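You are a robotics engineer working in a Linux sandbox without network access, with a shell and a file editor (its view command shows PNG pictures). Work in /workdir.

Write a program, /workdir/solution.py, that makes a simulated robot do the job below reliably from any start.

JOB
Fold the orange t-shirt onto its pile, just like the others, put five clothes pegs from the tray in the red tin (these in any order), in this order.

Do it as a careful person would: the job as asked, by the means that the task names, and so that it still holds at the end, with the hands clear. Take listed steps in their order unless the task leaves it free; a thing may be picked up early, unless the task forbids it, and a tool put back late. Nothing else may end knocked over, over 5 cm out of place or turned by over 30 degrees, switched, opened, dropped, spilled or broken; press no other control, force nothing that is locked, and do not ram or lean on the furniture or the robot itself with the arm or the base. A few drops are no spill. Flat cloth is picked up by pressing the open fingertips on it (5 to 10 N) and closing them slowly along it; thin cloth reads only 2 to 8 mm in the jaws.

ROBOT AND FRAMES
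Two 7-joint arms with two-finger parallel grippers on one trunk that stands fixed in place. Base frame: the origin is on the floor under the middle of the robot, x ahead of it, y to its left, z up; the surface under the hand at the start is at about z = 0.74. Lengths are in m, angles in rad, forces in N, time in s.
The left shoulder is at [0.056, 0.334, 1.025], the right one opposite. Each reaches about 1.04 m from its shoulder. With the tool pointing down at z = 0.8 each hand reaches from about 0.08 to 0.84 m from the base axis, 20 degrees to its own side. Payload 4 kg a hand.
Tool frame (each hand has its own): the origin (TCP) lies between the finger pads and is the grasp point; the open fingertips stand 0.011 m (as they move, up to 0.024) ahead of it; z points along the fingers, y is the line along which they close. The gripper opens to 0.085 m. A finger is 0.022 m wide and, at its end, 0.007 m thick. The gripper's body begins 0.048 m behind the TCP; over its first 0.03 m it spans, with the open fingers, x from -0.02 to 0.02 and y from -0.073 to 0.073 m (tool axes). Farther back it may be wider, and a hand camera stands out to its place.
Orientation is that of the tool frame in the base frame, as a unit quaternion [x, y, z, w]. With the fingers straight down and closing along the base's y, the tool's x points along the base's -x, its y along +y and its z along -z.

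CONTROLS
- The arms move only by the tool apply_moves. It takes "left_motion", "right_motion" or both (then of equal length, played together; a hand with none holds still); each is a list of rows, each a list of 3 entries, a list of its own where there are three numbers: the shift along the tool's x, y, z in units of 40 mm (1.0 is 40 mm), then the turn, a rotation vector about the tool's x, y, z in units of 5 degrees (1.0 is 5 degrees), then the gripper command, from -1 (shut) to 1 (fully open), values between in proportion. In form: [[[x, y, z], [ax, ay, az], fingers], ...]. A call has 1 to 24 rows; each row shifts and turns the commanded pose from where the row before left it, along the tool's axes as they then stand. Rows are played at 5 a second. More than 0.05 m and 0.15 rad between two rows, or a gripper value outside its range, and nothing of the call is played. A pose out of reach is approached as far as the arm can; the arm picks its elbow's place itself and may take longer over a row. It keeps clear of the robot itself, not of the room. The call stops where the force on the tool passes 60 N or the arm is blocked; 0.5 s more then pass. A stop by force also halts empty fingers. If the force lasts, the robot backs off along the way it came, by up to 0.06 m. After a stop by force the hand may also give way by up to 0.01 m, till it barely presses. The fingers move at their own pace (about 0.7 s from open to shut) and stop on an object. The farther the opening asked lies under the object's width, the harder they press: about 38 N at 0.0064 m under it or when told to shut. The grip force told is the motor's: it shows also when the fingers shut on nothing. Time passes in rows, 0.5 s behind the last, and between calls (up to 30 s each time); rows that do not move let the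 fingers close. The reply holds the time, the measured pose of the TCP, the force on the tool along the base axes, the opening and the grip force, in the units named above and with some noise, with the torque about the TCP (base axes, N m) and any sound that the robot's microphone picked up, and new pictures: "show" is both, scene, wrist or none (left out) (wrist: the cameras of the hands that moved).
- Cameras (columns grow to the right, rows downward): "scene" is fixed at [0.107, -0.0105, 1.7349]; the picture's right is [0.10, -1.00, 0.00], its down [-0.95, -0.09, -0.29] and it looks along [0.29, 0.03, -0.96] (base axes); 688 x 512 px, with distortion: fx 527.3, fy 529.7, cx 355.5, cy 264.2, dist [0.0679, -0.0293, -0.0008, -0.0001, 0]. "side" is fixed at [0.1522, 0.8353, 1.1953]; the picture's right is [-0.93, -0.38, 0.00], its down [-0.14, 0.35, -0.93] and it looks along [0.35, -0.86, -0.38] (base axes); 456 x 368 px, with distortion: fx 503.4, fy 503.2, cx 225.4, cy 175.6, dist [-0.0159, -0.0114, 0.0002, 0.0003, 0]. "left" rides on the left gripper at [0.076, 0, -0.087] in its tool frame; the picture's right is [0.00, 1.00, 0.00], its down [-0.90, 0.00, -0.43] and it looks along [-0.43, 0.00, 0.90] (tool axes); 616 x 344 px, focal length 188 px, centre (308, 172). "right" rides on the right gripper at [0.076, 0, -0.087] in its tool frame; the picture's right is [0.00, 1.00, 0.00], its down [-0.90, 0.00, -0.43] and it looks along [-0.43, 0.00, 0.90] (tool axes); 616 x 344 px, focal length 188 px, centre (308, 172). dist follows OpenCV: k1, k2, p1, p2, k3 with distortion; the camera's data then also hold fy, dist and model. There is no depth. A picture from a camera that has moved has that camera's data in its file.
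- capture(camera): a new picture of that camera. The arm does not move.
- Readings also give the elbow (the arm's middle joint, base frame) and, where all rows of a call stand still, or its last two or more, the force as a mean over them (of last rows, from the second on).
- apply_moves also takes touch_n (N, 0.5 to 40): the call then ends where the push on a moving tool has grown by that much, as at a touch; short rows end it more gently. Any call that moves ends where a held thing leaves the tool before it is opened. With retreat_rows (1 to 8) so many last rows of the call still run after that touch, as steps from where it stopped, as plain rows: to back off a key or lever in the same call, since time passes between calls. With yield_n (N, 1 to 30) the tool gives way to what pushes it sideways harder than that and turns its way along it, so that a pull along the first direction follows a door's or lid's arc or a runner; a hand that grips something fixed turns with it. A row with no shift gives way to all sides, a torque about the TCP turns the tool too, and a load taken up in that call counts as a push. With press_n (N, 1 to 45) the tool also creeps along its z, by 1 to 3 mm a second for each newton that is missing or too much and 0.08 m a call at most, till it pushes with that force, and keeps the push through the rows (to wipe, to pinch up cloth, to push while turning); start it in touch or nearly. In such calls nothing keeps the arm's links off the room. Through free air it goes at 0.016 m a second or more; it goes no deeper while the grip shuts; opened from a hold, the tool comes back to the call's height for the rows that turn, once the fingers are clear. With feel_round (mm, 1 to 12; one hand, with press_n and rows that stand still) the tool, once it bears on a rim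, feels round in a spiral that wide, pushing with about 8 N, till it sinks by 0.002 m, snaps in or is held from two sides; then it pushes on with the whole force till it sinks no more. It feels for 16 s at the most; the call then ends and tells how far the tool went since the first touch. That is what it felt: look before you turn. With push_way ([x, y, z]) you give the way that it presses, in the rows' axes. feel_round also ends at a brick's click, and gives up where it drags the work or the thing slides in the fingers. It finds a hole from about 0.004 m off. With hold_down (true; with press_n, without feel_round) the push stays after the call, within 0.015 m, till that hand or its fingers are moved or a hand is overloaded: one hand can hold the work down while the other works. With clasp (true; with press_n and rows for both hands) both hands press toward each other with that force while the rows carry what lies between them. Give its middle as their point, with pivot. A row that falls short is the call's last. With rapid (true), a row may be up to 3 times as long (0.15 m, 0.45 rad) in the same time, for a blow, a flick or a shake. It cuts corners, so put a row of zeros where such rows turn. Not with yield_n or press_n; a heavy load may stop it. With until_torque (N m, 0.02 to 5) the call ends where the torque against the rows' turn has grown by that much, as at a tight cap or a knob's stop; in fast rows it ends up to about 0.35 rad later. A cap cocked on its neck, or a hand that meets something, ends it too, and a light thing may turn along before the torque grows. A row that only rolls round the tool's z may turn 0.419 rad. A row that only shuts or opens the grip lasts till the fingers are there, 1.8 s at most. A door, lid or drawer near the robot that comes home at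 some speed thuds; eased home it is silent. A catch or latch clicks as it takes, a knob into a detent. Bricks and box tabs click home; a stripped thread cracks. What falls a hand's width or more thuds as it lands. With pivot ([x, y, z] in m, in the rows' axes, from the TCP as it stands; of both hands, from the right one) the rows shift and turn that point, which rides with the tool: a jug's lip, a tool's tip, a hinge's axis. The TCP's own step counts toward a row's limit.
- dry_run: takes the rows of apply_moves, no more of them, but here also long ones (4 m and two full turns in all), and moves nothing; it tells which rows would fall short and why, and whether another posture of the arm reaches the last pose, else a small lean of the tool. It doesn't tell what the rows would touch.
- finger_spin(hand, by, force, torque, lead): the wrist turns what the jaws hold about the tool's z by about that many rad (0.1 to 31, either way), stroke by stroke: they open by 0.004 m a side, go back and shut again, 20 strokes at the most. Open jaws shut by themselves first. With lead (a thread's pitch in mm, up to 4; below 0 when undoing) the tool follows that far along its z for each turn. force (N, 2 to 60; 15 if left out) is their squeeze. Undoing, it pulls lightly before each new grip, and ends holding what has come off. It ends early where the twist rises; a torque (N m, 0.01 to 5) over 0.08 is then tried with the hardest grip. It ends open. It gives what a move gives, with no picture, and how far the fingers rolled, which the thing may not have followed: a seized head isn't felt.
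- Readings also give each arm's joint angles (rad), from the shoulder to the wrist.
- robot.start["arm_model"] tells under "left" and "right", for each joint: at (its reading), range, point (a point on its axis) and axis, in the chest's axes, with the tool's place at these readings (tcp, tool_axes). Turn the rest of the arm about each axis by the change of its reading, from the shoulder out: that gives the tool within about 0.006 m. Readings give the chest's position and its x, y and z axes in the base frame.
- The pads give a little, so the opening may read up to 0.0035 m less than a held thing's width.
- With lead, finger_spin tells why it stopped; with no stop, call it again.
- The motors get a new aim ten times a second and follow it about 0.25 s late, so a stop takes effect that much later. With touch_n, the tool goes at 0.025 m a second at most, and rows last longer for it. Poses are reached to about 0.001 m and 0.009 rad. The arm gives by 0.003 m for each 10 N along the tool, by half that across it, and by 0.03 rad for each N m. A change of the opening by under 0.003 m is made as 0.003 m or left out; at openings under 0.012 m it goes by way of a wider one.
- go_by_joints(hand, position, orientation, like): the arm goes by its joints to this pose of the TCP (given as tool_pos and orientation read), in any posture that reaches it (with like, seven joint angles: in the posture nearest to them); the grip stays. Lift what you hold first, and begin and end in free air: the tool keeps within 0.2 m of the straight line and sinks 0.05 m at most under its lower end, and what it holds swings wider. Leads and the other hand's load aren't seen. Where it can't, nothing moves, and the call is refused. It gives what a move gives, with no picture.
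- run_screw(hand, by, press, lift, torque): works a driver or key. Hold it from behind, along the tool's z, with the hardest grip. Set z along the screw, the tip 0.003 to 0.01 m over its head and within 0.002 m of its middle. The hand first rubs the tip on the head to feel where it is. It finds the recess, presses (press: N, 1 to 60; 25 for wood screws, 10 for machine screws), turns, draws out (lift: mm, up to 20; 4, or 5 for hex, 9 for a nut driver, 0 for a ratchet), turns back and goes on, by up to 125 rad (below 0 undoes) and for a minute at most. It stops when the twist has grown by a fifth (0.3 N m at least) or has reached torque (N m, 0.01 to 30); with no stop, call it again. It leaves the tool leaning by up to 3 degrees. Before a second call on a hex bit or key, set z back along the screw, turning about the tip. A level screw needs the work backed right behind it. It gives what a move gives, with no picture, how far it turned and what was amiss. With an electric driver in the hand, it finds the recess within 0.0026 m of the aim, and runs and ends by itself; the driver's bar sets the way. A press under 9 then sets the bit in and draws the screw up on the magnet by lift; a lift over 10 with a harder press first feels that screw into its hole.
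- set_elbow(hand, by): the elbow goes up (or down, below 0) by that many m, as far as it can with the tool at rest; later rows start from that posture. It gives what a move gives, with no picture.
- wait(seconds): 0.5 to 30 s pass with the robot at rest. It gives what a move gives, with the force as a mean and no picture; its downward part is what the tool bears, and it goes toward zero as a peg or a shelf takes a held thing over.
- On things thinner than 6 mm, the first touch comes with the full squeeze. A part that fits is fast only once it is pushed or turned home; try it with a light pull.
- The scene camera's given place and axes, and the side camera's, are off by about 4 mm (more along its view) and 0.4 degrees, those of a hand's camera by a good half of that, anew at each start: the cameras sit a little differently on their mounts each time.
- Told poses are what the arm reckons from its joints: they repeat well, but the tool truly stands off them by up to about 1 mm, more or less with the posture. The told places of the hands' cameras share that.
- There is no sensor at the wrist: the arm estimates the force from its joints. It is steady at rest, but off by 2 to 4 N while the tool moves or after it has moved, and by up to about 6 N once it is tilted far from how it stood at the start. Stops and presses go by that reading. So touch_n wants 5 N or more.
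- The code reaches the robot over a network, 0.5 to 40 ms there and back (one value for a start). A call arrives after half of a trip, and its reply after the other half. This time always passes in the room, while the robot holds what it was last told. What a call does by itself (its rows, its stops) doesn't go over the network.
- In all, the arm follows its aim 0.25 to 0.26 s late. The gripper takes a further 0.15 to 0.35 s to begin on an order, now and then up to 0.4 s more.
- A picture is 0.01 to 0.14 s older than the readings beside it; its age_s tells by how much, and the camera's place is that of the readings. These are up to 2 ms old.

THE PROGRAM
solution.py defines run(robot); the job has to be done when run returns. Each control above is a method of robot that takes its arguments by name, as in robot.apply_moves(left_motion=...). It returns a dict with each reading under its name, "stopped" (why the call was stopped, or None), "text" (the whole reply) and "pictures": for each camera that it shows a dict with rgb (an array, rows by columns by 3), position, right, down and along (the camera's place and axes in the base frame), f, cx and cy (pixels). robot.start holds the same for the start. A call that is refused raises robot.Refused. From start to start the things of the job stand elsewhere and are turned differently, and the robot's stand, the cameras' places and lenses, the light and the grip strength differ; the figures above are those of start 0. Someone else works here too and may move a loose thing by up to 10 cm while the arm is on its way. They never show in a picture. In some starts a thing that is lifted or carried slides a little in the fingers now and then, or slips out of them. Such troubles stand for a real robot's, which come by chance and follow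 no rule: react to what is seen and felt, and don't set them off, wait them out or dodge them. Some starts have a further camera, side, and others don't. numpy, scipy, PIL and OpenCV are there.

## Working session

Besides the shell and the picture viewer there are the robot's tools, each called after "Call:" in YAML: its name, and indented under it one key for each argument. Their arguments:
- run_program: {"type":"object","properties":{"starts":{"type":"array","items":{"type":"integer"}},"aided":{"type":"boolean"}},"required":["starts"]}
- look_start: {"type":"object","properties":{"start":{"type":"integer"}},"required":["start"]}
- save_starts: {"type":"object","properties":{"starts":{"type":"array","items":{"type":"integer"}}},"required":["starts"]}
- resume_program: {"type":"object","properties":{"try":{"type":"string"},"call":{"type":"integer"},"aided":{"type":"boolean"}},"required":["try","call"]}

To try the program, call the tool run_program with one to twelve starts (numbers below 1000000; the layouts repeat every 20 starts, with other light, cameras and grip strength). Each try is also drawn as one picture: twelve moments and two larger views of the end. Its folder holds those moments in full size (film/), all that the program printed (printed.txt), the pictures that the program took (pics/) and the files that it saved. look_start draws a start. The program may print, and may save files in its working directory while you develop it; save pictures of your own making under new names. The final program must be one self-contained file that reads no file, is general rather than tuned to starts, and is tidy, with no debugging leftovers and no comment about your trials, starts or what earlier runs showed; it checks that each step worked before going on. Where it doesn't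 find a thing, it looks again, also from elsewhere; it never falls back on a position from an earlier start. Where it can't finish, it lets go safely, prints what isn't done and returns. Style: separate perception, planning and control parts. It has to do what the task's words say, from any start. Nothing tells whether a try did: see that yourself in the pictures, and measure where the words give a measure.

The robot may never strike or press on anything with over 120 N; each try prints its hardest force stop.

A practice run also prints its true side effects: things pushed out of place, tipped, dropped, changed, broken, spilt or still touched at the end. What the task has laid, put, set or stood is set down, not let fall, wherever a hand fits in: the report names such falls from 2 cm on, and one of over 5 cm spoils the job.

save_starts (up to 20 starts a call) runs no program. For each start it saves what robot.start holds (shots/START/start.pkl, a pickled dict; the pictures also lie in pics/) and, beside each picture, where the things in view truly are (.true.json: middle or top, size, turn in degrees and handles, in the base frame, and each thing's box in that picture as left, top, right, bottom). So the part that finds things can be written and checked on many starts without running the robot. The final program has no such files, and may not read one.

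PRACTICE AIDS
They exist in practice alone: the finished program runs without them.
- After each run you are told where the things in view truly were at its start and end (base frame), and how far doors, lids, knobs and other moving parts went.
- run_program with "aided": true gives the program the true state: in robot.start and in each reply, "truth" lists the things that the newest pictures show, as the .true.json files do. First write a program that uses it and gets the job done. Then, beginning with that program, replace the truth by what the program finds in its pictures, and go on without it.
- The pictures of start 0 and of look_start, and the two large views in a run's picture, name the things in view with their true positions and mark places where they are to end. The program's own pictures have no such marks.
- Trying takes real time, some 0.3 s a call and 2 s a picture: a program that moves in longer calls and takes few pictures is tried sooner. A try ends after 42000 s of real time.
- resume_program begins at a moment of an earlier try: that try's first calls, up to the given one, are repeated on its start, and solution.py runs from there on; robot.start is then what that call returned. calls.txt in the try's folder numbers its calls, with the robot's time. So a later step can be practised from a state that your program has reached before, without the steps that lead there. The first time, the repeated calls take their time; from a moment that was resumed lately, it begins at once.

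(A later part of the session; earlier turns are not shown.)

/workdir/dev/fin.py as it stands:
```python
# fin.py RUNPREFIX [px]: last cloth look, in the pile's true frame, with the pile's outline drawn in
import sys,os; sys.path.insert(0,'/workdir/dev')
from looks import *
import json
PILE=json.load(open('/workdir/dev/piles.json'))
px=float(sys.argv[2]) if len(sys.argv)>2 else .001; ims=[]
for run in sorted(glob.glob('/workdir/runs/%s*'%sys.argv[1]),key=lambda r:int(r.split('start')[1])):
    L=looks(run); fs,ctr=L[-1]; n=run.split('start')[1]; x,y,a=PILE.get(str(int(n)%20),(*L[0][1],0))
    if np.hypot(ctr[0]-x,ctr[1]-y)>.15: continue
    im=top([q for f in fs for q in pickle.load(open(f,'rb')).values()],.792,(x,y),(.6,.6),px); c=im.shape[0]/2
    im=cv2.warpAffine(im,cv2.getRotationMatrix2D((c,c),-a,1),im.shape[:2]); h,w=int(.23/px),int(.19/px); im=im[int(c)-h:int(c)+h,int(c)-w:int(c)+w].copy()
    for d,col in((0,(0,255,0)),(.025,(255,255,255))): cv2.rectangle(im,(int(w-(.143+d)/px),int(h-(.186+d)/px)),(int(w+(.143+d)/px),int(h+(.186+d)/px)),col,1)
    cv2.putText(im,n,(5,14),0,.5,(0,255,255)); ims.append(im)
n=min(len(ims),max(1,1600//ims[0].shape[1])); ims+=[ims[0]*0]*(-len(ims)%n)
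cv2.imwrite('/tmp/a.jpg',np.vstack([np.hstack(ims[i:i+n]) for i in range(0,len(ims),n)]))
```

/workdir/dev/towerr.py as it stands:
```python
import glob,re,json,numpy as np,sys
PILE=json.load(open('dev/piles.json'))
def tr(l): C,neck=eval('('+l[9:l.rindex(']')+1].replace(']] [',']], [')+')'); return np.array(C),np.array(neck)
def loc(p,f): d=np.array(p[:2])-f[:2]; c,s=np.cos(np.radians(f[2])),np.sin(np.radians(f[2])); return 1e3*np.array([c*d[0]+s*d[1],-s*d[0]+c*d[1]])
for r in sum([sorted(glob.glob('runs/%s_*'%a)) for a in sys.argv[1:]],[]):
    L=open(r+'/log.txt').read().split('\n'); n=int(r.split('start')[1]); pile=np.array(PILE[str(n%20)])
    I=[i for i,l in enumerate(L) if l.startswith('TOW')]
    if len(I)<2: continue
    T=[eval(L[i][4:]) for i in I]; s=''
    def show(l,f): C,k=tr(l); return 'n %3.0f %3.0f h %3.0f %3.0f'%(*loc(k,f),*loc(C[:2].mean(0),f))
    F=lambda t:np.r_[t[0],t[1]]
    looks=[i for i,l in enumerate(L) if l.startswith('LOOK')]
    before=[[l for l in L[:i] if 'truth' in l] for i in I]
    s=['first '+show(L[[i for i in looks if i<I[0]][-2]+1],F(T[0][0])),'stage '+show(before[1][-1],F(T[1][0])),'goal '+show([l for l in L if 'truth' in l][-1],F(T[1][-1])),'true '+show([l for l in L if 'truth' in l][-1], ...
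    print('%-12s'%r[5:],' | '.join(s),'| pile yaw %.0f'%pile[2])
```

Call:
run_program:
  starts: [80,85,94,99,83,84,86,88,98,92,96,87]
  aided: true

```text
start 80: the program ran to its end; ended at 328 s after 211 calls; force stops 0; side effects: none; picture: runs/019_start80/film.png
truly, at the start (base frame, m): orange t-shirt middle [0.6, -0.2, 0.742], its own corners (two of the hem, then the upper outer ends) [[0.233, -0.449, 0.742], [0.233, 0.049, 0.742], [0.782, 0.162, 0.741], [0.783, -0.562, 0.741]], the middle of its top edge [0.913, -0.2, 0.742], 100% lying open; clothes peg middle [0.431, 0.167, 0.752], turned -70.0 degrees; peg tin top [0.295, 0.132, 0.744], turned -82.0 degrees; clothes peg middle [0.545, 0.201, 0.752], turned -68.0 degrees; clothes peg middle [0.584, 0.213, 0.752], turned -76.0 degrees; clothes peg middle [0.469, 0.178, 0.752], turned -77.0 degrees; clothes peg middle [0.507, 0.19, 0.752], turned -71.0 degrees; tray middle [0.507, 0.19, 0.748], turned -73.0 degrees; red tin middle [0.295, 0.132, 0.762], turned -82.0 degrees
truly, at the end (base frame, m): orange t-shirt middle [0.448, -0.657, 0.792], its own corners (two of the hem, then the upper outer ends) [[0.552, -0.593, 0.792], [0.562, -0.734, 0.79], [0.487, -0.609, 0.784], [0.444, -0.611, 0.784]], the middle of its top edge [0.646, -0.674, 0.781], 30% lying open; clothes peg middle [0.261, 0.122, 0.752], turned -81.0 degrees; peg tin top [0.295, 0.132, 0.744], turned -82.0 degrees; clothes peg middle [0.327, 0.131, 0.752], turned -82.0 degrees; clothes peg middle [0.294, 0.127, 0.752], turned -81.0 degrees; clothes peg middle [0.307, 0.113, 0.768], turned 9.0 degrees; clothes peg middle [0.303, 0.148, 0.768], turned 6.0 degrees; tray middle [0.513, 0.191, 0.748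], turned -73.0 degrees; folded orange t-shirt middle [0.472, -0.662, 0.769], turned -87.0 degrees; folded orange t-shirt middle [0.467, -0.668, 0.75], turned -89.0 degrees; red tin middle [0.295, 0.132, 0.762], turned -82.0 degrees

start 85: the program ran to its end; ended at 322 s after 209 calls; force stops 0; side effects: none; picture: runs/019_start85/film.png
truly, at the start (base frame, m): orange t-shirt middle [0.6, -0.2, 0.742], its own corners (two of the hem, then the upper outer ends) [[0.233, -0.449, 0.742], [0.233, 0.049, 0.742], [0.782, 0.162, 0.741], [0.783, -0.562, 0.741]], the middle of its top edge [0.913, -0.2, 0.742], 100% lying open; clothes peg middle [0.537, 0.134, 0.752], turned -77.0 degrees; peg tin top [0.29, 0.174, 0.744], turned -92.0 degrees; clothes peg middle [0.498, 0.128, 0.752], turned -80.0 degrees; clothes peg middle [0.458, 0.122, 0.752], turned -86.0 degrees; clothes peg middle [0.419, 0.116, 0.752], turned -79.0 degrees; clothes peg middle [0.577, 0.14, 0.752], turned -85.0 degrees; tray middle [0.498, 0.128, 0.748], turned -82.0 degrees; red tin middle [0.29, 0.174, 0.762], turned -92.0 degrees
truly, at the end (base frame, m): orange t-shirt middle [0.399, -0.648, 0.792], its own corners (two of the hem, then the upper outer ends) [[0.513, -0.574, 0.793], [0.486, -0.731, 0.795], [0.42, -0.643, 0.784], [0.406, -0.594, 0.794]], the middle of its top edge [0.595, -0.661, 0.781], 29% lying open; clothes peg middle [0.259, 0.168, 0.752], turned -90.0 degrees; peg tin top [0.291, 0.174, 0.744], turned -92.0 degrees; clothes peg middle [0.327, 0.165, 0.752], turned -93.0 degrees; clothes peg middle [0.293, 0.169, 0.752], turned -93.0 degrees; clothes peg middle [0.297, 0.157, 0.768], turned -1.0 degrees; clothes peg middle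 [0.303, 0.193, 0.768], turned -3.0 degrees; tray middle [0.5, 0.128, 0.748], turned -82.0 degrees; folded orange t-shirt middle [0.417, -0.653, 0.769], turned -85.0 degrees; red tin middle [0.291, 0.174, 0.762], turned -92.0 degrees; folded orange t-shirt middle [0.413, -0.659, 0.75], turned -88.0 degrees

start 94: the program ran to its end; ended at 332 s after 220 calls; force stops 0; side effects: none; picture: runs/019_start94/film.png
truly, at the start (base frame, m): orange t-shirt middle [0.7, -0.2, 0.742], its own corners (two of the hem, then the upper outer ends) [[0.333, -0.449, 0.742], [0.333, 0.049, 0.742], [0.882, 0.162, 0.741], [0.883, -0.562, 0.741]], the middle of its top edge [1.013, -0.2, 0.742], 100% lying open; clothes peg middle [0.648, 0.16, 0.752], turned -87.0 degrees; peg tin top [0.399, 0.134, 0.744], turned -91.0 degrees; clothes peg middle [0.569, 0.163, 0.752], turned -96.0 degrees; clothes peg middle [0.688, 0.158, 0.752], turned -95.0 degrees; clothes peg middle [0.529, 0.165, 0.752], turned -89.0 degrees; clothes peg middle [0.609, 0.161, 0.752], turned -90.0 degrees; tray middle [0.609, 0.161, 0.748], turned -92.0 degrees; red tin middle [0.399, 0.134, 0.762], turned -91.0 degrees
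truly, at the end (base frame, m): orange t-shirt middle [0.523, -0.686, 0.792], its own corners (two of the hem, then the upper outer ends) [[0.622, -0.608, 0.799], [0.628, -0.691, 0.788], [0.563, -0.641, 0.784], [0.506, -0.623, 0.789]], the middle of its top edge [0.726, -0.67, 0.781], 30% lying open; clothes peg middle [0.366, 0.127, 0.752], turned -89.0 degrees; peg tin top [0.399, 0.134, 0.744], turned -91.0 degrees; clothes peg middle [0.433, 0.127, 0.752], turned -90.0 degrees; clothes peg middle [0.399, 0.125, 0.752], turned -91.0 degrees; clothes peg middle [0.407, 0.116, 0.768], turned 1.0 degrees; clothes peg middle [0.403, 0.15, 0.768], turned -1.0 degrees; red tin middle [0.399, 0.134, 0.762], turned -91.0 degrees; tray middle [0.607, 0.161, 0.748], turned -92.0 degrees

start 99: the program ran to its end; ended at 331 s after 220 calls; force stops 0; side effects: none; picture: runs/019_start99/film.png
truly, at the start (base frame, m): orange t-shirt middle [0.7, -0.2, 0.742], its own corners (two of the hem, then the upper outer ends) [[0.333, -0.449, 0.742], [0.333, 0.049, 0.742], [0.882, 0.162, 0.741], [0.882, -0.562, 0.741]], the middle of its top edge [1.013, -0.2, 0.742], 100% lying open; clothes peg middle [0.589, 0.192, 0.752], turned -102.0 degrees; peg tin top [0.426, 0.162, 0.744], turned -92.0 degrees; clothes peg middle [0.668, 0.181, 0.752], turned -93.0 degrees; clothes peg middle [0.629, 0.187, 0.752], turned -96.0 degrees; clothes peg middle [0.55, 0.198, 0.752], turned -95.0 degrees; clothes peg middle [0.708, 0.175, 0.752], turned -101.0 degrees; red tin middle [0.426, 0.162, 0.762], turned -92.0 degrees; tray middle [0.629, 0.187, 0.748], turned -98.0 degrees
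truly, at the end (base frame, m): orange t-shirt middle [0.506, -0.662, 0.792], its own corners (two of the hem, then the upper outer ends) [[0.629, -0.588, 0.791], [0.607, -0.744, 0.796], [0.55, -0.628, 0.805], [0.495, -0.603, 0.794]], the middle of its top edge [0.693, -0.686, 0.781], 29% lying open; clothes peg middle [0.392, 0.158, 0.752], turned -92.0 degrees; peg tin top [0.426, 0.162, 0.744], turned -92.0 degrees; clothes peg middle [0.459, 0.156, 0.752], turned -94.0 degrees; clothes peg middle [0.426, 0.156, 0.752], turned -93.0 degrees; clothes peg middle [0.432, 0.144, 0.768], turned -3.0 degrees; clothes peg middle [0.431, 0.181, 0.768], turned -3.0 degrees; red tin middle [0.426, 0.162, 0.762], turned -92.0 degrees; tray middle [0.629, 0.187, 0.748], turned -98.0 degrees; folded orange t-shirt middle [0.519, -0.667, 0.769], turned -92.0 degrees; folded orange t-shirt middle [0.514, -0.672, 0.75], turned -94.0 degrees

start 83: the program ran to its end; ended at 357 s after 231 calls; force stops 0; side effects: none; picture: runs/019_start83/film.png
truly, at the start (base frame, m): orange t-shirt middle [0.65, -0.25, 0.742], its own corners (two of the hem, then the upper outer ends) [[0.283, -0.499, 0.742], [0.283, -0.001, 0.742], [0.832, 0.112, 0.741], [0.832, -0.612, 0.741]], the middle of its top edge [0.963, -0.25, 0.742], 100% lying open; clothes peg middle [0.602, 0.12, 0.752], turned -93.0 degrees; peg tin top [0.347, 0.129, 0.744], turned -86.0 degrees; clothes peg middle [0.562, 0.125, 0.752], turned -96.0 degrees; clothes peg middle [0.522, 0.131, 0.752], turned -102.0 degrees; clothes peg middle [0.483, 0.136, 0.752], turned -95.0 degrees; clothes peg middle [0.641, 0.115, 0.752], turned -101.0 degrees; tray middle [0.562, 0.125, 0.748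], turned -98.0 degrees; red tin middle [0.347, 0.129, 0.762], turned -86.0 degrees
truly, at the end (base frame, m): orange t-shirt middle [0.517, -0.746, 0.792], its own corners (two of the hem, then the upper outer ends) [[0.628, -0.658, 0.793], [0.633, -0.779, 0.794], [0.538, -0.745, 0.792], [0.474, -0.677, 0.788]], the middle of its top edge [0.712, -0.74, 0.781], 29% lying open; clothes peg middle [0.312, 0.121, 0.752], turned -86.0 degrees; peg tin top [0.346, 0.129, 0.744], turned -86.0 degrees; clothes peg middle [0.379, 0.125, 0.752], turned -87.0 degrees; clothes peg middle [0.346, 0.123, 0.752], turned -88.0 degrees; clothes peg middle [0.354, 0.112, 0.768], turned 3.0 degrees; clothes peg middle [0.354, 0.147, 0.768], turned 3.0 degrees; folded orange t-shirt middle [0.536, -0.751, 0.769], turned -85.0 degrees; tray middle [0.558, 0.126, 0.748], turned -98.0 degrees; red tin middle [0.346, 0.129, 0.762], turned -86.0 degrees; folded orange t-shirt middle [0.531, -0.758, 0.75], turned -88.0 degrees

start 84: the program ran to its end; ended at 323 s after 218 calls; force stops 0; side effects: none; picture: runs/019_start84/film.png
truly, at the start (base frame, m): orange t-shirt middle [0.65, -0.25, 0.742], its own corners (two of the hem, then the upper outer ends) [[0.283, -0.499, 0.742], [0.283, -0.001, 0.742], [0.832, 0.112, 0.741], [0.832, -0.612, 0.741]], the middle of its top edge [0.963, -0.25, 0.742], 100% lying open; clothes peg middle [0.622, 0.123, 0.752], turned -105.0 degrees; peg tin top [0.336, 0.106, 0.744], turned -102.0 degrees; clothes peg middle [0.582, 0.131, 0.752], turned -97.0 degrees; clothes peg middle [0.465, 0.156, 0.752], turned -99.0 degrees; clothes peg middle [0.543, 0.14, 0.752], turned -100.0 degrees; clothes peg middle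 [0.504, 0.148, 0.752], turned -106.0 degrees; tray middle [0.543, 0.14, 0.748], turned -102.0 degrees; red tin middle [0.336, 0.106, 0.762], turned -102.0 degrees
truly, at the end (base frame, m): orange t-shirt middle [0.496, -0.75, 0.792], its own corners (two of the hem, then the upper outer ends) [[0.604, -0.717, 0.795], [0.592, -0.788, 0.794], [0.531, -0.725, 0.796], [0.484, -0.689, 0.788]], the middle of its top edge [0.69, -0.773, 0.781], 29% lying open; clothes peg middle [0.307, 0.108, 0.752], turned -102.0 degrees; peg tin top [0.338, 0.106, 0.744], turned -102.0 degrees; clothes peg middle [0.374, 0.096, 0.752], turned -101.0 degrees; clothes peg middle [0.34, 0.101, 0.752], turned -102.0 degrees; clothes peg middle [0.344, 0.089, 0.768], turned -12.0 degrees; clothes peg middle [0.349, 0.123, 0.768], turned -12.0 degrees; tray middle [0.542, 0.14, 0.748], turned -102.0 degrees; folded orange t-shirt middle [0.51, -0.745, 0.769], turned -87.0 degrees; folded orange t-shirt middle [0.505, -0.751, 0.75], turned -90.0 degrees; red tin middle [0.338, 0.106, 0.762], turned -102.0 degrees

start 86: the program ran to its end; ended at 347 s after 230 calls; force stops 0; side effects: none; picture: runs/019_start86/film.png
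truly, at the start (base frame, m): orange t-shirt middle [0.7, -0.1, 0.742], its own corners (two of the hem, then the upper outer ends) [[0.333, -0.349, 0.742], [0.333, 0.149, 0.742], [0.882, 0.262, 0.741], [0.883, -0.462, 0.741]], the middle of its top edge [1.013, -0.1, 0.742], 100% lying open; clothes peg middle [0.556, 0.224, 0.752], turned -97.0 degrees; peg tin top [0.387, 0.238, 0.744], turned -99.0 degrees; clothes peg middle [0.596, 0.221, 0.752], turned -91.0 degrees; clothes peg middle [0.516, 0.226, 0.752], turned -90.0 degrees; clothes peg middle [0.676, 0.217, 0.752], turned -96.0 degrees; clothes peg middle [0.636, 0.219, 0.752], turned -88.0 degrees; red tin middle [0.387, 0.238, 0.762], turned -99.0 degrees; tray middle [0.596, 0.221, 0.748], turned -93.0 degrees
truly, at the end (base frame, m): orange t-shirt middle [0.539, -0.599, 0.792], its own corners (two of the hem, then the upper outer ends) [[0.622, -0.489, 0.793], [0.666, -0.608, 0.793], [0.555, -0.638, 0.787], [0.504, -0.514, 0.788]], the middle of its top edge [0.736, -0.58, 0.781], 30% lying open; clothes peg middle [0.355, 0.24, 0.752], turned -100.0 degrees; peg tin top [0.388, 0.238, 0.744], turned -99.0 degrees; clothes peg middle [0.421, 0.228, 0.752], turned -99.0 degrees; clothes peg middle [0.388, 0.234, 0.752], turned -100.0 degrees; clothes peg middle [0.392, 0.218, 0.768], turned -8.0 degrees; clothes peg middle [0.395, 0.255, 0.768], turned -10.0 degrees; red tin middle [0.388, 0.238, 0.762], turned -99.0 degrees; tray middle [0.598, 0.221, 0.748], turned -93.0 degrees; folded orange t-shirt middle [0.561, -0.605, 0.769], turned -75.0 degrees; folded orange t-shirt middle [0.557, -0.611, 0.75], turned -78.0 degrees

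start 88: the program ran to its end; ended at 332 s after 220 calls; force stops 0; side effects: none; picture: runs/019_start88/film.png
truly, at the start (base frame, m): orange t-shirt middle [0.6, -0.1, 0.742], its own corners (two of the hem, then the upper outer ends) [[0.233, -0.349, 0.742], [0.233, 0.149, 0.742], [0.782, 0.262, 0.741], [0.782, -0.462, 0.741]], the middle of its top edge [0.913, -0.1, 0.742], 100% lying open; clothes peg middle [0.609, 0.31, 0.752], turned -82.0 degrees; peg tin top [0.291, 0.273, 0.744], turned -106.0 degrees; clothes peg middle [0.492, 0.288, 0.752], turned -83.0 degrees; clothes peg middle [0.57, 0.303, 0.752], turned -74.0 degrees; clothes peg middle [0.452, 0.28, 0.752], turned -76.0 degrees; clothes peg middle [0.531, 0.295, 0.752], turned -77.0 degrees; tray middle [0.531, 0.295, 0.748], turned -79.0 degrees; red tin middle [0.291, 0.273, 0.762], turned -106.0 degrees
truly, at the end (base frame, m): orange t-shirt middle [0.43, -0.536, 0.791], its own corners (two of the hem, then the upper outer ends) [[0.54, -0.45, 0.792], [0.532, -0.595, 0.796], [0.47, -0.527, 0.785], [0.454, -0.48, 0.784]], the middle of its top edge [0.619, -0.547, 0.781], 30% lying open; clothes peg middle [0.264, 0.277, 0.752], turned -107.0 degrees; peg tin top [0.294, 0.272, 0.744], turned -106.0 degrees; clothes peg middle [0.331, 0.257, 0.752], turned -106.0 degrees; clothes peg middle [0.293, 0.268, 0.752], turned -105.0 degrees; clothes peg middle [0.3, 0.251, 0.768], turned -15.0 degrees; clothes peg middle [0.305, 0.287, 0.768], turned -18.0 degrees; tray middle [0.53, 0.295, 0.748], turned -79.0 degrees; red tin middle [0.294, 0.272, 0.762], turned -106.0 degrees; folded orange t-shirt middle [0.442, -0.545, 0.769], turned -87.0 degrees

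start 98: the program ran to its end; ended at 354 s after 231 calls; force stops 0; side effects: none; picture: runs/019_start98/film.png
truly, at the start (base frame, m): orange t-shirt middle [0.7, -0.15, 0.742], its own corners (two of the hem, then the upper outer ends) [[0.333, -0.399, 0.742], [0.333, 0.099, 0.742], [0.882, 0.212, 0.741], [0.882, -0.512, 0.741]], the middle of its top edge [1.013, -0.15, 0.742], 100% lying open; clothes peg middle [0.705, 0.257, 0.752], turned -85.0 degrees; peg tin top [0.424, 0.183, 0.744], turned -92.0 degrees; clothes peg middle [0.625, 0.257, 0.752], turned -94.0 degrees; clothes peg middle [0.665, 0.257, 0.752], turned -88.0 degrees; clothes peg middle [0.745, 0.257, 0.752], turned -93.0 degrees; clothes peg middle [0.585, 0.257, 0.752], turned -87.0 degrees; red tin middle [0.424, 0.183, 0.762], turned -92.0 degrees; tray middle [0.665, 0.257, 0.748], turned -90.0 degrees
truly, at the end (base frame, m): orange t-shirt middle [0.492, -0.583, 0.792], its own corners (two of the hem, then the upper outer ends) [[0.606, -0.547, 0.787], [0.598, -0.62, 0.791], [0.561, -0.535, 0.806], [0.483, -0.539, 0.799]], the middle of its top edge [0.68, -0.605, 0.781], 29% lying open; clothes peg middle [0.396, 0.179, 0.752], turned -90.0 degrees; peg tin top [0.427, 0.183, 0.744], turned -92.0 degrees; clothes peg middle [0.464, 0.179, 0.752], turned -93.0 degrees; clothes peg middle [0.43, 0.179, 0.752], turned -93.0 degrees; clothes peg middle [0.431, 0.165, 0.768], turned -3.0 degrees; clothes peg middle [0.433, 0.201, 0.768], turned -3.0 degrees; red tin middle [0.427, 0.183, 0.762], turned -92.0 degrees; tray middle [0.667, 0.257, 0.748], turned -90.0 degrees; folded orange t-shirt middle [0.507, -0.592, 0.769], turned -89.0 degrees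; folded orange t-shirt middle [0.502, -0.598, 0.75], turned -92.0 degrees

start 92: the program ran to its end; ended at 322 s after 208 calls; force stops 0; side effects: none; picture: runs/019_start92/film.png
truly, at the start (base frame, m): orange t-shirt middle [0.6, -0.2, 0.742], its own corners (two of the hem, then the upper outer ends) [[0.233, -0.449, 0.742], [0.233, 0.049, 0.742], [0.782, 0.162, 0.741], [0.783, -0.562, 0.741]], the middle of its top edge [0.913, -0.2, 0.742], 100% lying open; clothes peg middle [0.558, 0.203, 0.752], turned -82.0 degrees; peg tin top [0.325, 0.166, 0.744], turned -86.0 degrees; clothes peg middle [0.518, 0.201, 0.752], turned -85.0 degrees; clothes peg middle [0.598, 0.206, 0.752], turned -90.0 degrees; clothes peg middle [0.438, 0.196, 0.752], turned -84.0 degrees; clothes peg middle [0.478, 0.199, 0.752], turned -91.0 degrees; tray middle [0.518, 0.201, 0.748], turned -87.0 degrees; red tin middle [0.325, 0.166, 0.762], turned -86.0 degrees
truly, at the end (base frame, m): orange t-shirt middle [0.486, -0.701, 0.791], its own corners (two of the hem, then the upper outer ends) [[0.587, -0.612, 0.789], [0.588, -0.785, 0.792], [0.544, -0.649, 0.796], [0.516, -0.711, 0.784]], the middle of its top edge [0.687, -0.718, 0.781], 31% lying open; clothes peg middle [0.289, 0.159, 0.752], turned -87.0 degrees; peg tin top [0.323, 0.166, 0.744], turned -86.0 degrees; clothes peg middle [0.355, 0.166, 0.752], turned -86.0 degrees; clothes peg middle [0.322, 0.162, 0.752], turned -88.0 degrees; clothes peg middle [0.329, 0.146, 0.768], turned 3.0 degrees; clothes peg middle [0.327, 0.184, 0.768], turned 2.0 degrees; tray middle [0.518, 0.201, 0.748], turned -87.0 degrees; folded orange t-shirt middle [0.503, -0.704, 0.769], turned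 -87.0 degrees; red tin middle [0.323, 0.166, 0.762], turned -86.0 degrees

start 96: the program ran to its end; ended at 329 s after 219 calls; force stops 0; side effects: none; picture: runs/019_start96/film.png
truly, at the start (base frame, m): orange t-shirt middle [0.65, -0.25, 0.742], its own corners (two of the hem, then the upper outer ends) [[0.283, -0.499, 0.742], [0.283, -0.001, 0.742], [0.832, 0.112, 0.741], [0.832, -0.612, 0.741]], the middle of its top edge [0.963, -0.25, 0.742], 100% lying open; clothes peg middle [0.613, 0.159, 0.752], turned -76.0 degrees; peg tin top [0.337, 0.098, 0.744], turned -93.0 degrees; clothes peg middle [0.494, 0.14, 0.752], turned -78.0 degrees; clothes peg middle [0.652, 0.166, 0.752], turned -84.0 degrees; clothes peg middle [0.573, 0.153, 0.752], turned -79.0 degrees; clothes peg middle [0.534, 0.146, 0.752], turned -85.0 degrees; tray middle [0.573, 0.153, 0.748], turned -81.0 degrees; red tin middle [0.337, 0.098, 0.762], turned -93.0 degrees
truly, at the end (base frame, m): orange t-shirt middle [0.483, -0.736, 0.792], its own corners (two of the hem, then the upper outer ends) [[0.591, -0.66, 0.792], [0.581, -0.81, 0.789], [0.512, -0.72, 0.793], [0.508, -0.729, 0.79]], the middle of its top edge [0.681, -0.738, 0.781], 29% lying open; clothes peg middle [0.302, 0.093, 0.752], turned -94.0 degrees; peg tin top [0.337, 0.098, 0.744], turned -93.0 degrees; clothes peg middle [0.369, 0.09, 0.752], turned -93.0 degrees; clothes peg middle [0.336, 0.093, 0.752], turned -94.0 degrees; clothes peg middle [0.342, 0.078, 0.768], turned -4.0 degrees; clothes peg middle [0.343, 0.115, 0.768], turned -3.0 degrees; tray middle [0.573, 0.153, 0.748], turned -81.0 degrees; folded orange t-shirt middle [0.5, -0.739, 0.769], turned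 -84.0 degrees; folded orange t-shirt middle [0.495, -0.745, 0.75], turned -87.0 degrees; red tin middle [0.337, 0.098, 0.762], turned -93.0 degrees

start 87: the program ran to its end; ended at 315 s after 211 calls; force stops 0; side effects: none; picture: runs/019_start87/film.png
truly, at the start (base frame, m): orange t-shirt middle [0.65, -0.2, 0.742], its own corners (two of the hem, then the upper outer ends) [[0.283, -0.449, 0.742], [0.283, 0.049, 0.742], [0.832, 0.162, 0.741], [0.832, -0.562, 0.741]], the middle of its top edge [0.963, -0.2, 0.742], 100% lying open; clothes peg middle [0.629, 0.166, 0.752], turned -99.0 degrees; peg tin top [0.341, 0.159, 0.744], turned -105.0 degrees; clothes peg middle [0.469, 0.183, 0.752], turned -93.0 degrees; clothes peg middle [0.509, 0.178, 0.752], turned -100.0 degrees; clothes peg middle [0.549, 0.174, 0.752], turned -94.0 degrees; clothes peg middle [0.589, 0.17, 0.752], turned -91.0 degrees; tray middle [0.549, 0.174, 0.748], turned -96.0 degrees; red tin middle [0.341, 0.159, 0.762], turned -105.0 degrees
truly, at the end (base frame, m): orange t-shirt middle [0.464, -0.649, 0.792], its own corners (two of the hem, then the upper outer ends) [[0.562, -0.548, 0.792], [0.596, -0.692, 0.793], [0.493, -0.625, 0.784], [0.46, -0.633, 0.784]], the middle of its top edge [0.651, -0.636, 0.781], 30% lying open; clothes peg middle [0.307, 0.164, 0.752], turned -105.0 degrees; peg tin top [0.341, 0.159, 0.744], turned -105.0 degrees; clothes peg middle [0.372, 0.147, 0.752], turned -105.0 degrees; clothes peg middle [0.339, 0.156, 0.752], turned -105.0 degrees; clothes peg middle [0.342, 0.139, 0.768], turned -15.0 degrees; clothes peg middle [0.35, 0.175, 0.768], turned -15.0 degrees; tray middle [0.549, 0.174, 0.748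], turned -96.0 degrees; red tin middle [0.341, 0.159, 0.762], turned -105.0 degrees; folded orange t-shirt middle [0.48, -0.661, 0.769], turned -79.0 degrees; folded orange t-shirt middle [0.475, -0.668, 0.75], turned -82.0 degrees
```

```bash
cd /workdir; cat runs/019_*/printed.txt | head; grep -c '!' runs/019_*/log.txt | tr '\n' ' '; grep -h '     !' runs/019_*/log.txt | cut -c1-160 | sort | uniq -c | sort -rn | head -8; python3 dev/towerr.py 019; python3 dev/fin.py 019 .0011
```

```text
runs/019_start80/log.txt:0 runs/019_start83/log.txt:0 runs/019_start84/log.txt:0 runs/019_start85/log.txt:0 runs/019_start86/log.txt:12 runs/019_start87/log.txt:0 runs/019_start88/log.txt:12 runs/019_start92/log.txt:0 runs/019_start94/log.txt:0 runs/019_start96/log.txt:0 runs/019_start98/log.txt:18 runs/019_start99/log.txt:0       4      ! right hand out of reach, approached as far as the arm can: row 1 (row 1: joint 4, 6 at its end (1 is at the shoulder); short by 0.007 m and 0.087 rad) | 
      4      ! left hand out of reach, approached as far as the arm can: row 1 (row 1: joint 4 at its end (1 is at the shoulder); short by 0.012 m and 0.105 rad) | stop
      4      ! left hand out of reach, approached as far as the arm can: row 1 (row 1: joint 4 at its end (1 is at the shoulder); short by 0.008 m and 0.105 rad) | stop
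      2      ! right hand out of reach, approached as far as the arm can: row 1 (row 1: joint 4, 6 at its end (1 is at the shoulder); short by 0.006 m and 0.07 rad) | s
      2      ! left hand out of reach, approached as far as the arm can: row 1 (row 1: joint 4 at its end (1 is at the shoulder); short by 0.009 m and 0.105 rad) | stop
      2      ! left hand out of reach, approached as far as the arm can: row 1 (row 1: joint 4 at its end (1 is at the shoulder); short by 0.009 m and 0.07 rad) | stopp
      2      ! left hand out of reach, approached as far as the arm can: row 1 (row 1: joint 4 at its end (1 is at the shoulder); short by 0.008 m and 0.087 rad) | stop
      2      ! left hand out of reach, approached as far as the arm can: row 1 (row 1: joint 4 at its end (1 is at the shoulder); short by 0.007 m and 0.07 rad) | stopp
019_start80  first n 181 -12 h  83  -8 | stage n 183 -15 h  84 -10 | goal n 177 -16 h  88  -3 | true n 172 -21 h  84  -6 | pile yaw 3
019_start83  first n 182  13 h  87  12 | stage n 177  12 h  85  13 | goal n 177  -1 h  98  26 | true n 176  -4 h  97  24 | pile yaw 5
019_start84  first n 166  -3 h  73  -0 | stage n 181  -3 h  77   3 | goal n 183 -32 h  92  -9 | true n 178 -37 h  87 -12 | pile yaw 3
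019_start85  first n 180  -3 h  81  -3 | stage n 181  -7 h  83  -2 | goal n 181 -19 h  86  -4 | true n 177 -23 h  82  -7 | pile yaw 5
019_start86  first n 165  -1 h  82  16 | stage n 180 -17 h  91  24 | goal n 181 -19 h  99  34 | true n 175 -22 h  95  32 | pile yaw 15
019_start87  first n 174   5 h  89   5 | stage n 174  -2 h  91  10 | goal n 175  -2 h 107  26 | true n 173  -8 h 105  21 | pile yaw 11
019_start88  first n  33   0 h  85   7 | stage n  33  -5 h  88   6 | goal n 179 -13 h  97  15 | true n 173 -13 h  91  16 | pile yaw 3
019_start92  first n 134 -18 h  82   3 | stage n 185  -8 h  82   3 | goal n 185 -20 h  87   2 | true n 183 -24 h  85   1 | pile yaw 3
019_start94  first n 149  -5 h  79  22 | stage n 190  -6 h  87  22 | goal n 183  -9 h  86  27 | true n 178 -13 h  83  25 | pile yaw 10
019_start96  first n 181  -3 h  81 -10 | stage n 185  -6 h  85  -9 | goal n 185 -14 h  91  -3 | true n 180 -18 h  86  -5 | pile yaw 6
019_start98  first n 175 -16 h  86  -6 | stage n 174 -10 h  87   2 | goal n 174 -11 h  96  10 | true n 173 -16 h  95   7 | pile yaw 1
019_start99  first n 162   2 h  93   3 | stage n 174  -4 h  91   2 | goal n 177 -16 h 101   2 | true n 173 -17 h  98   2 | pile yaw -1
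```

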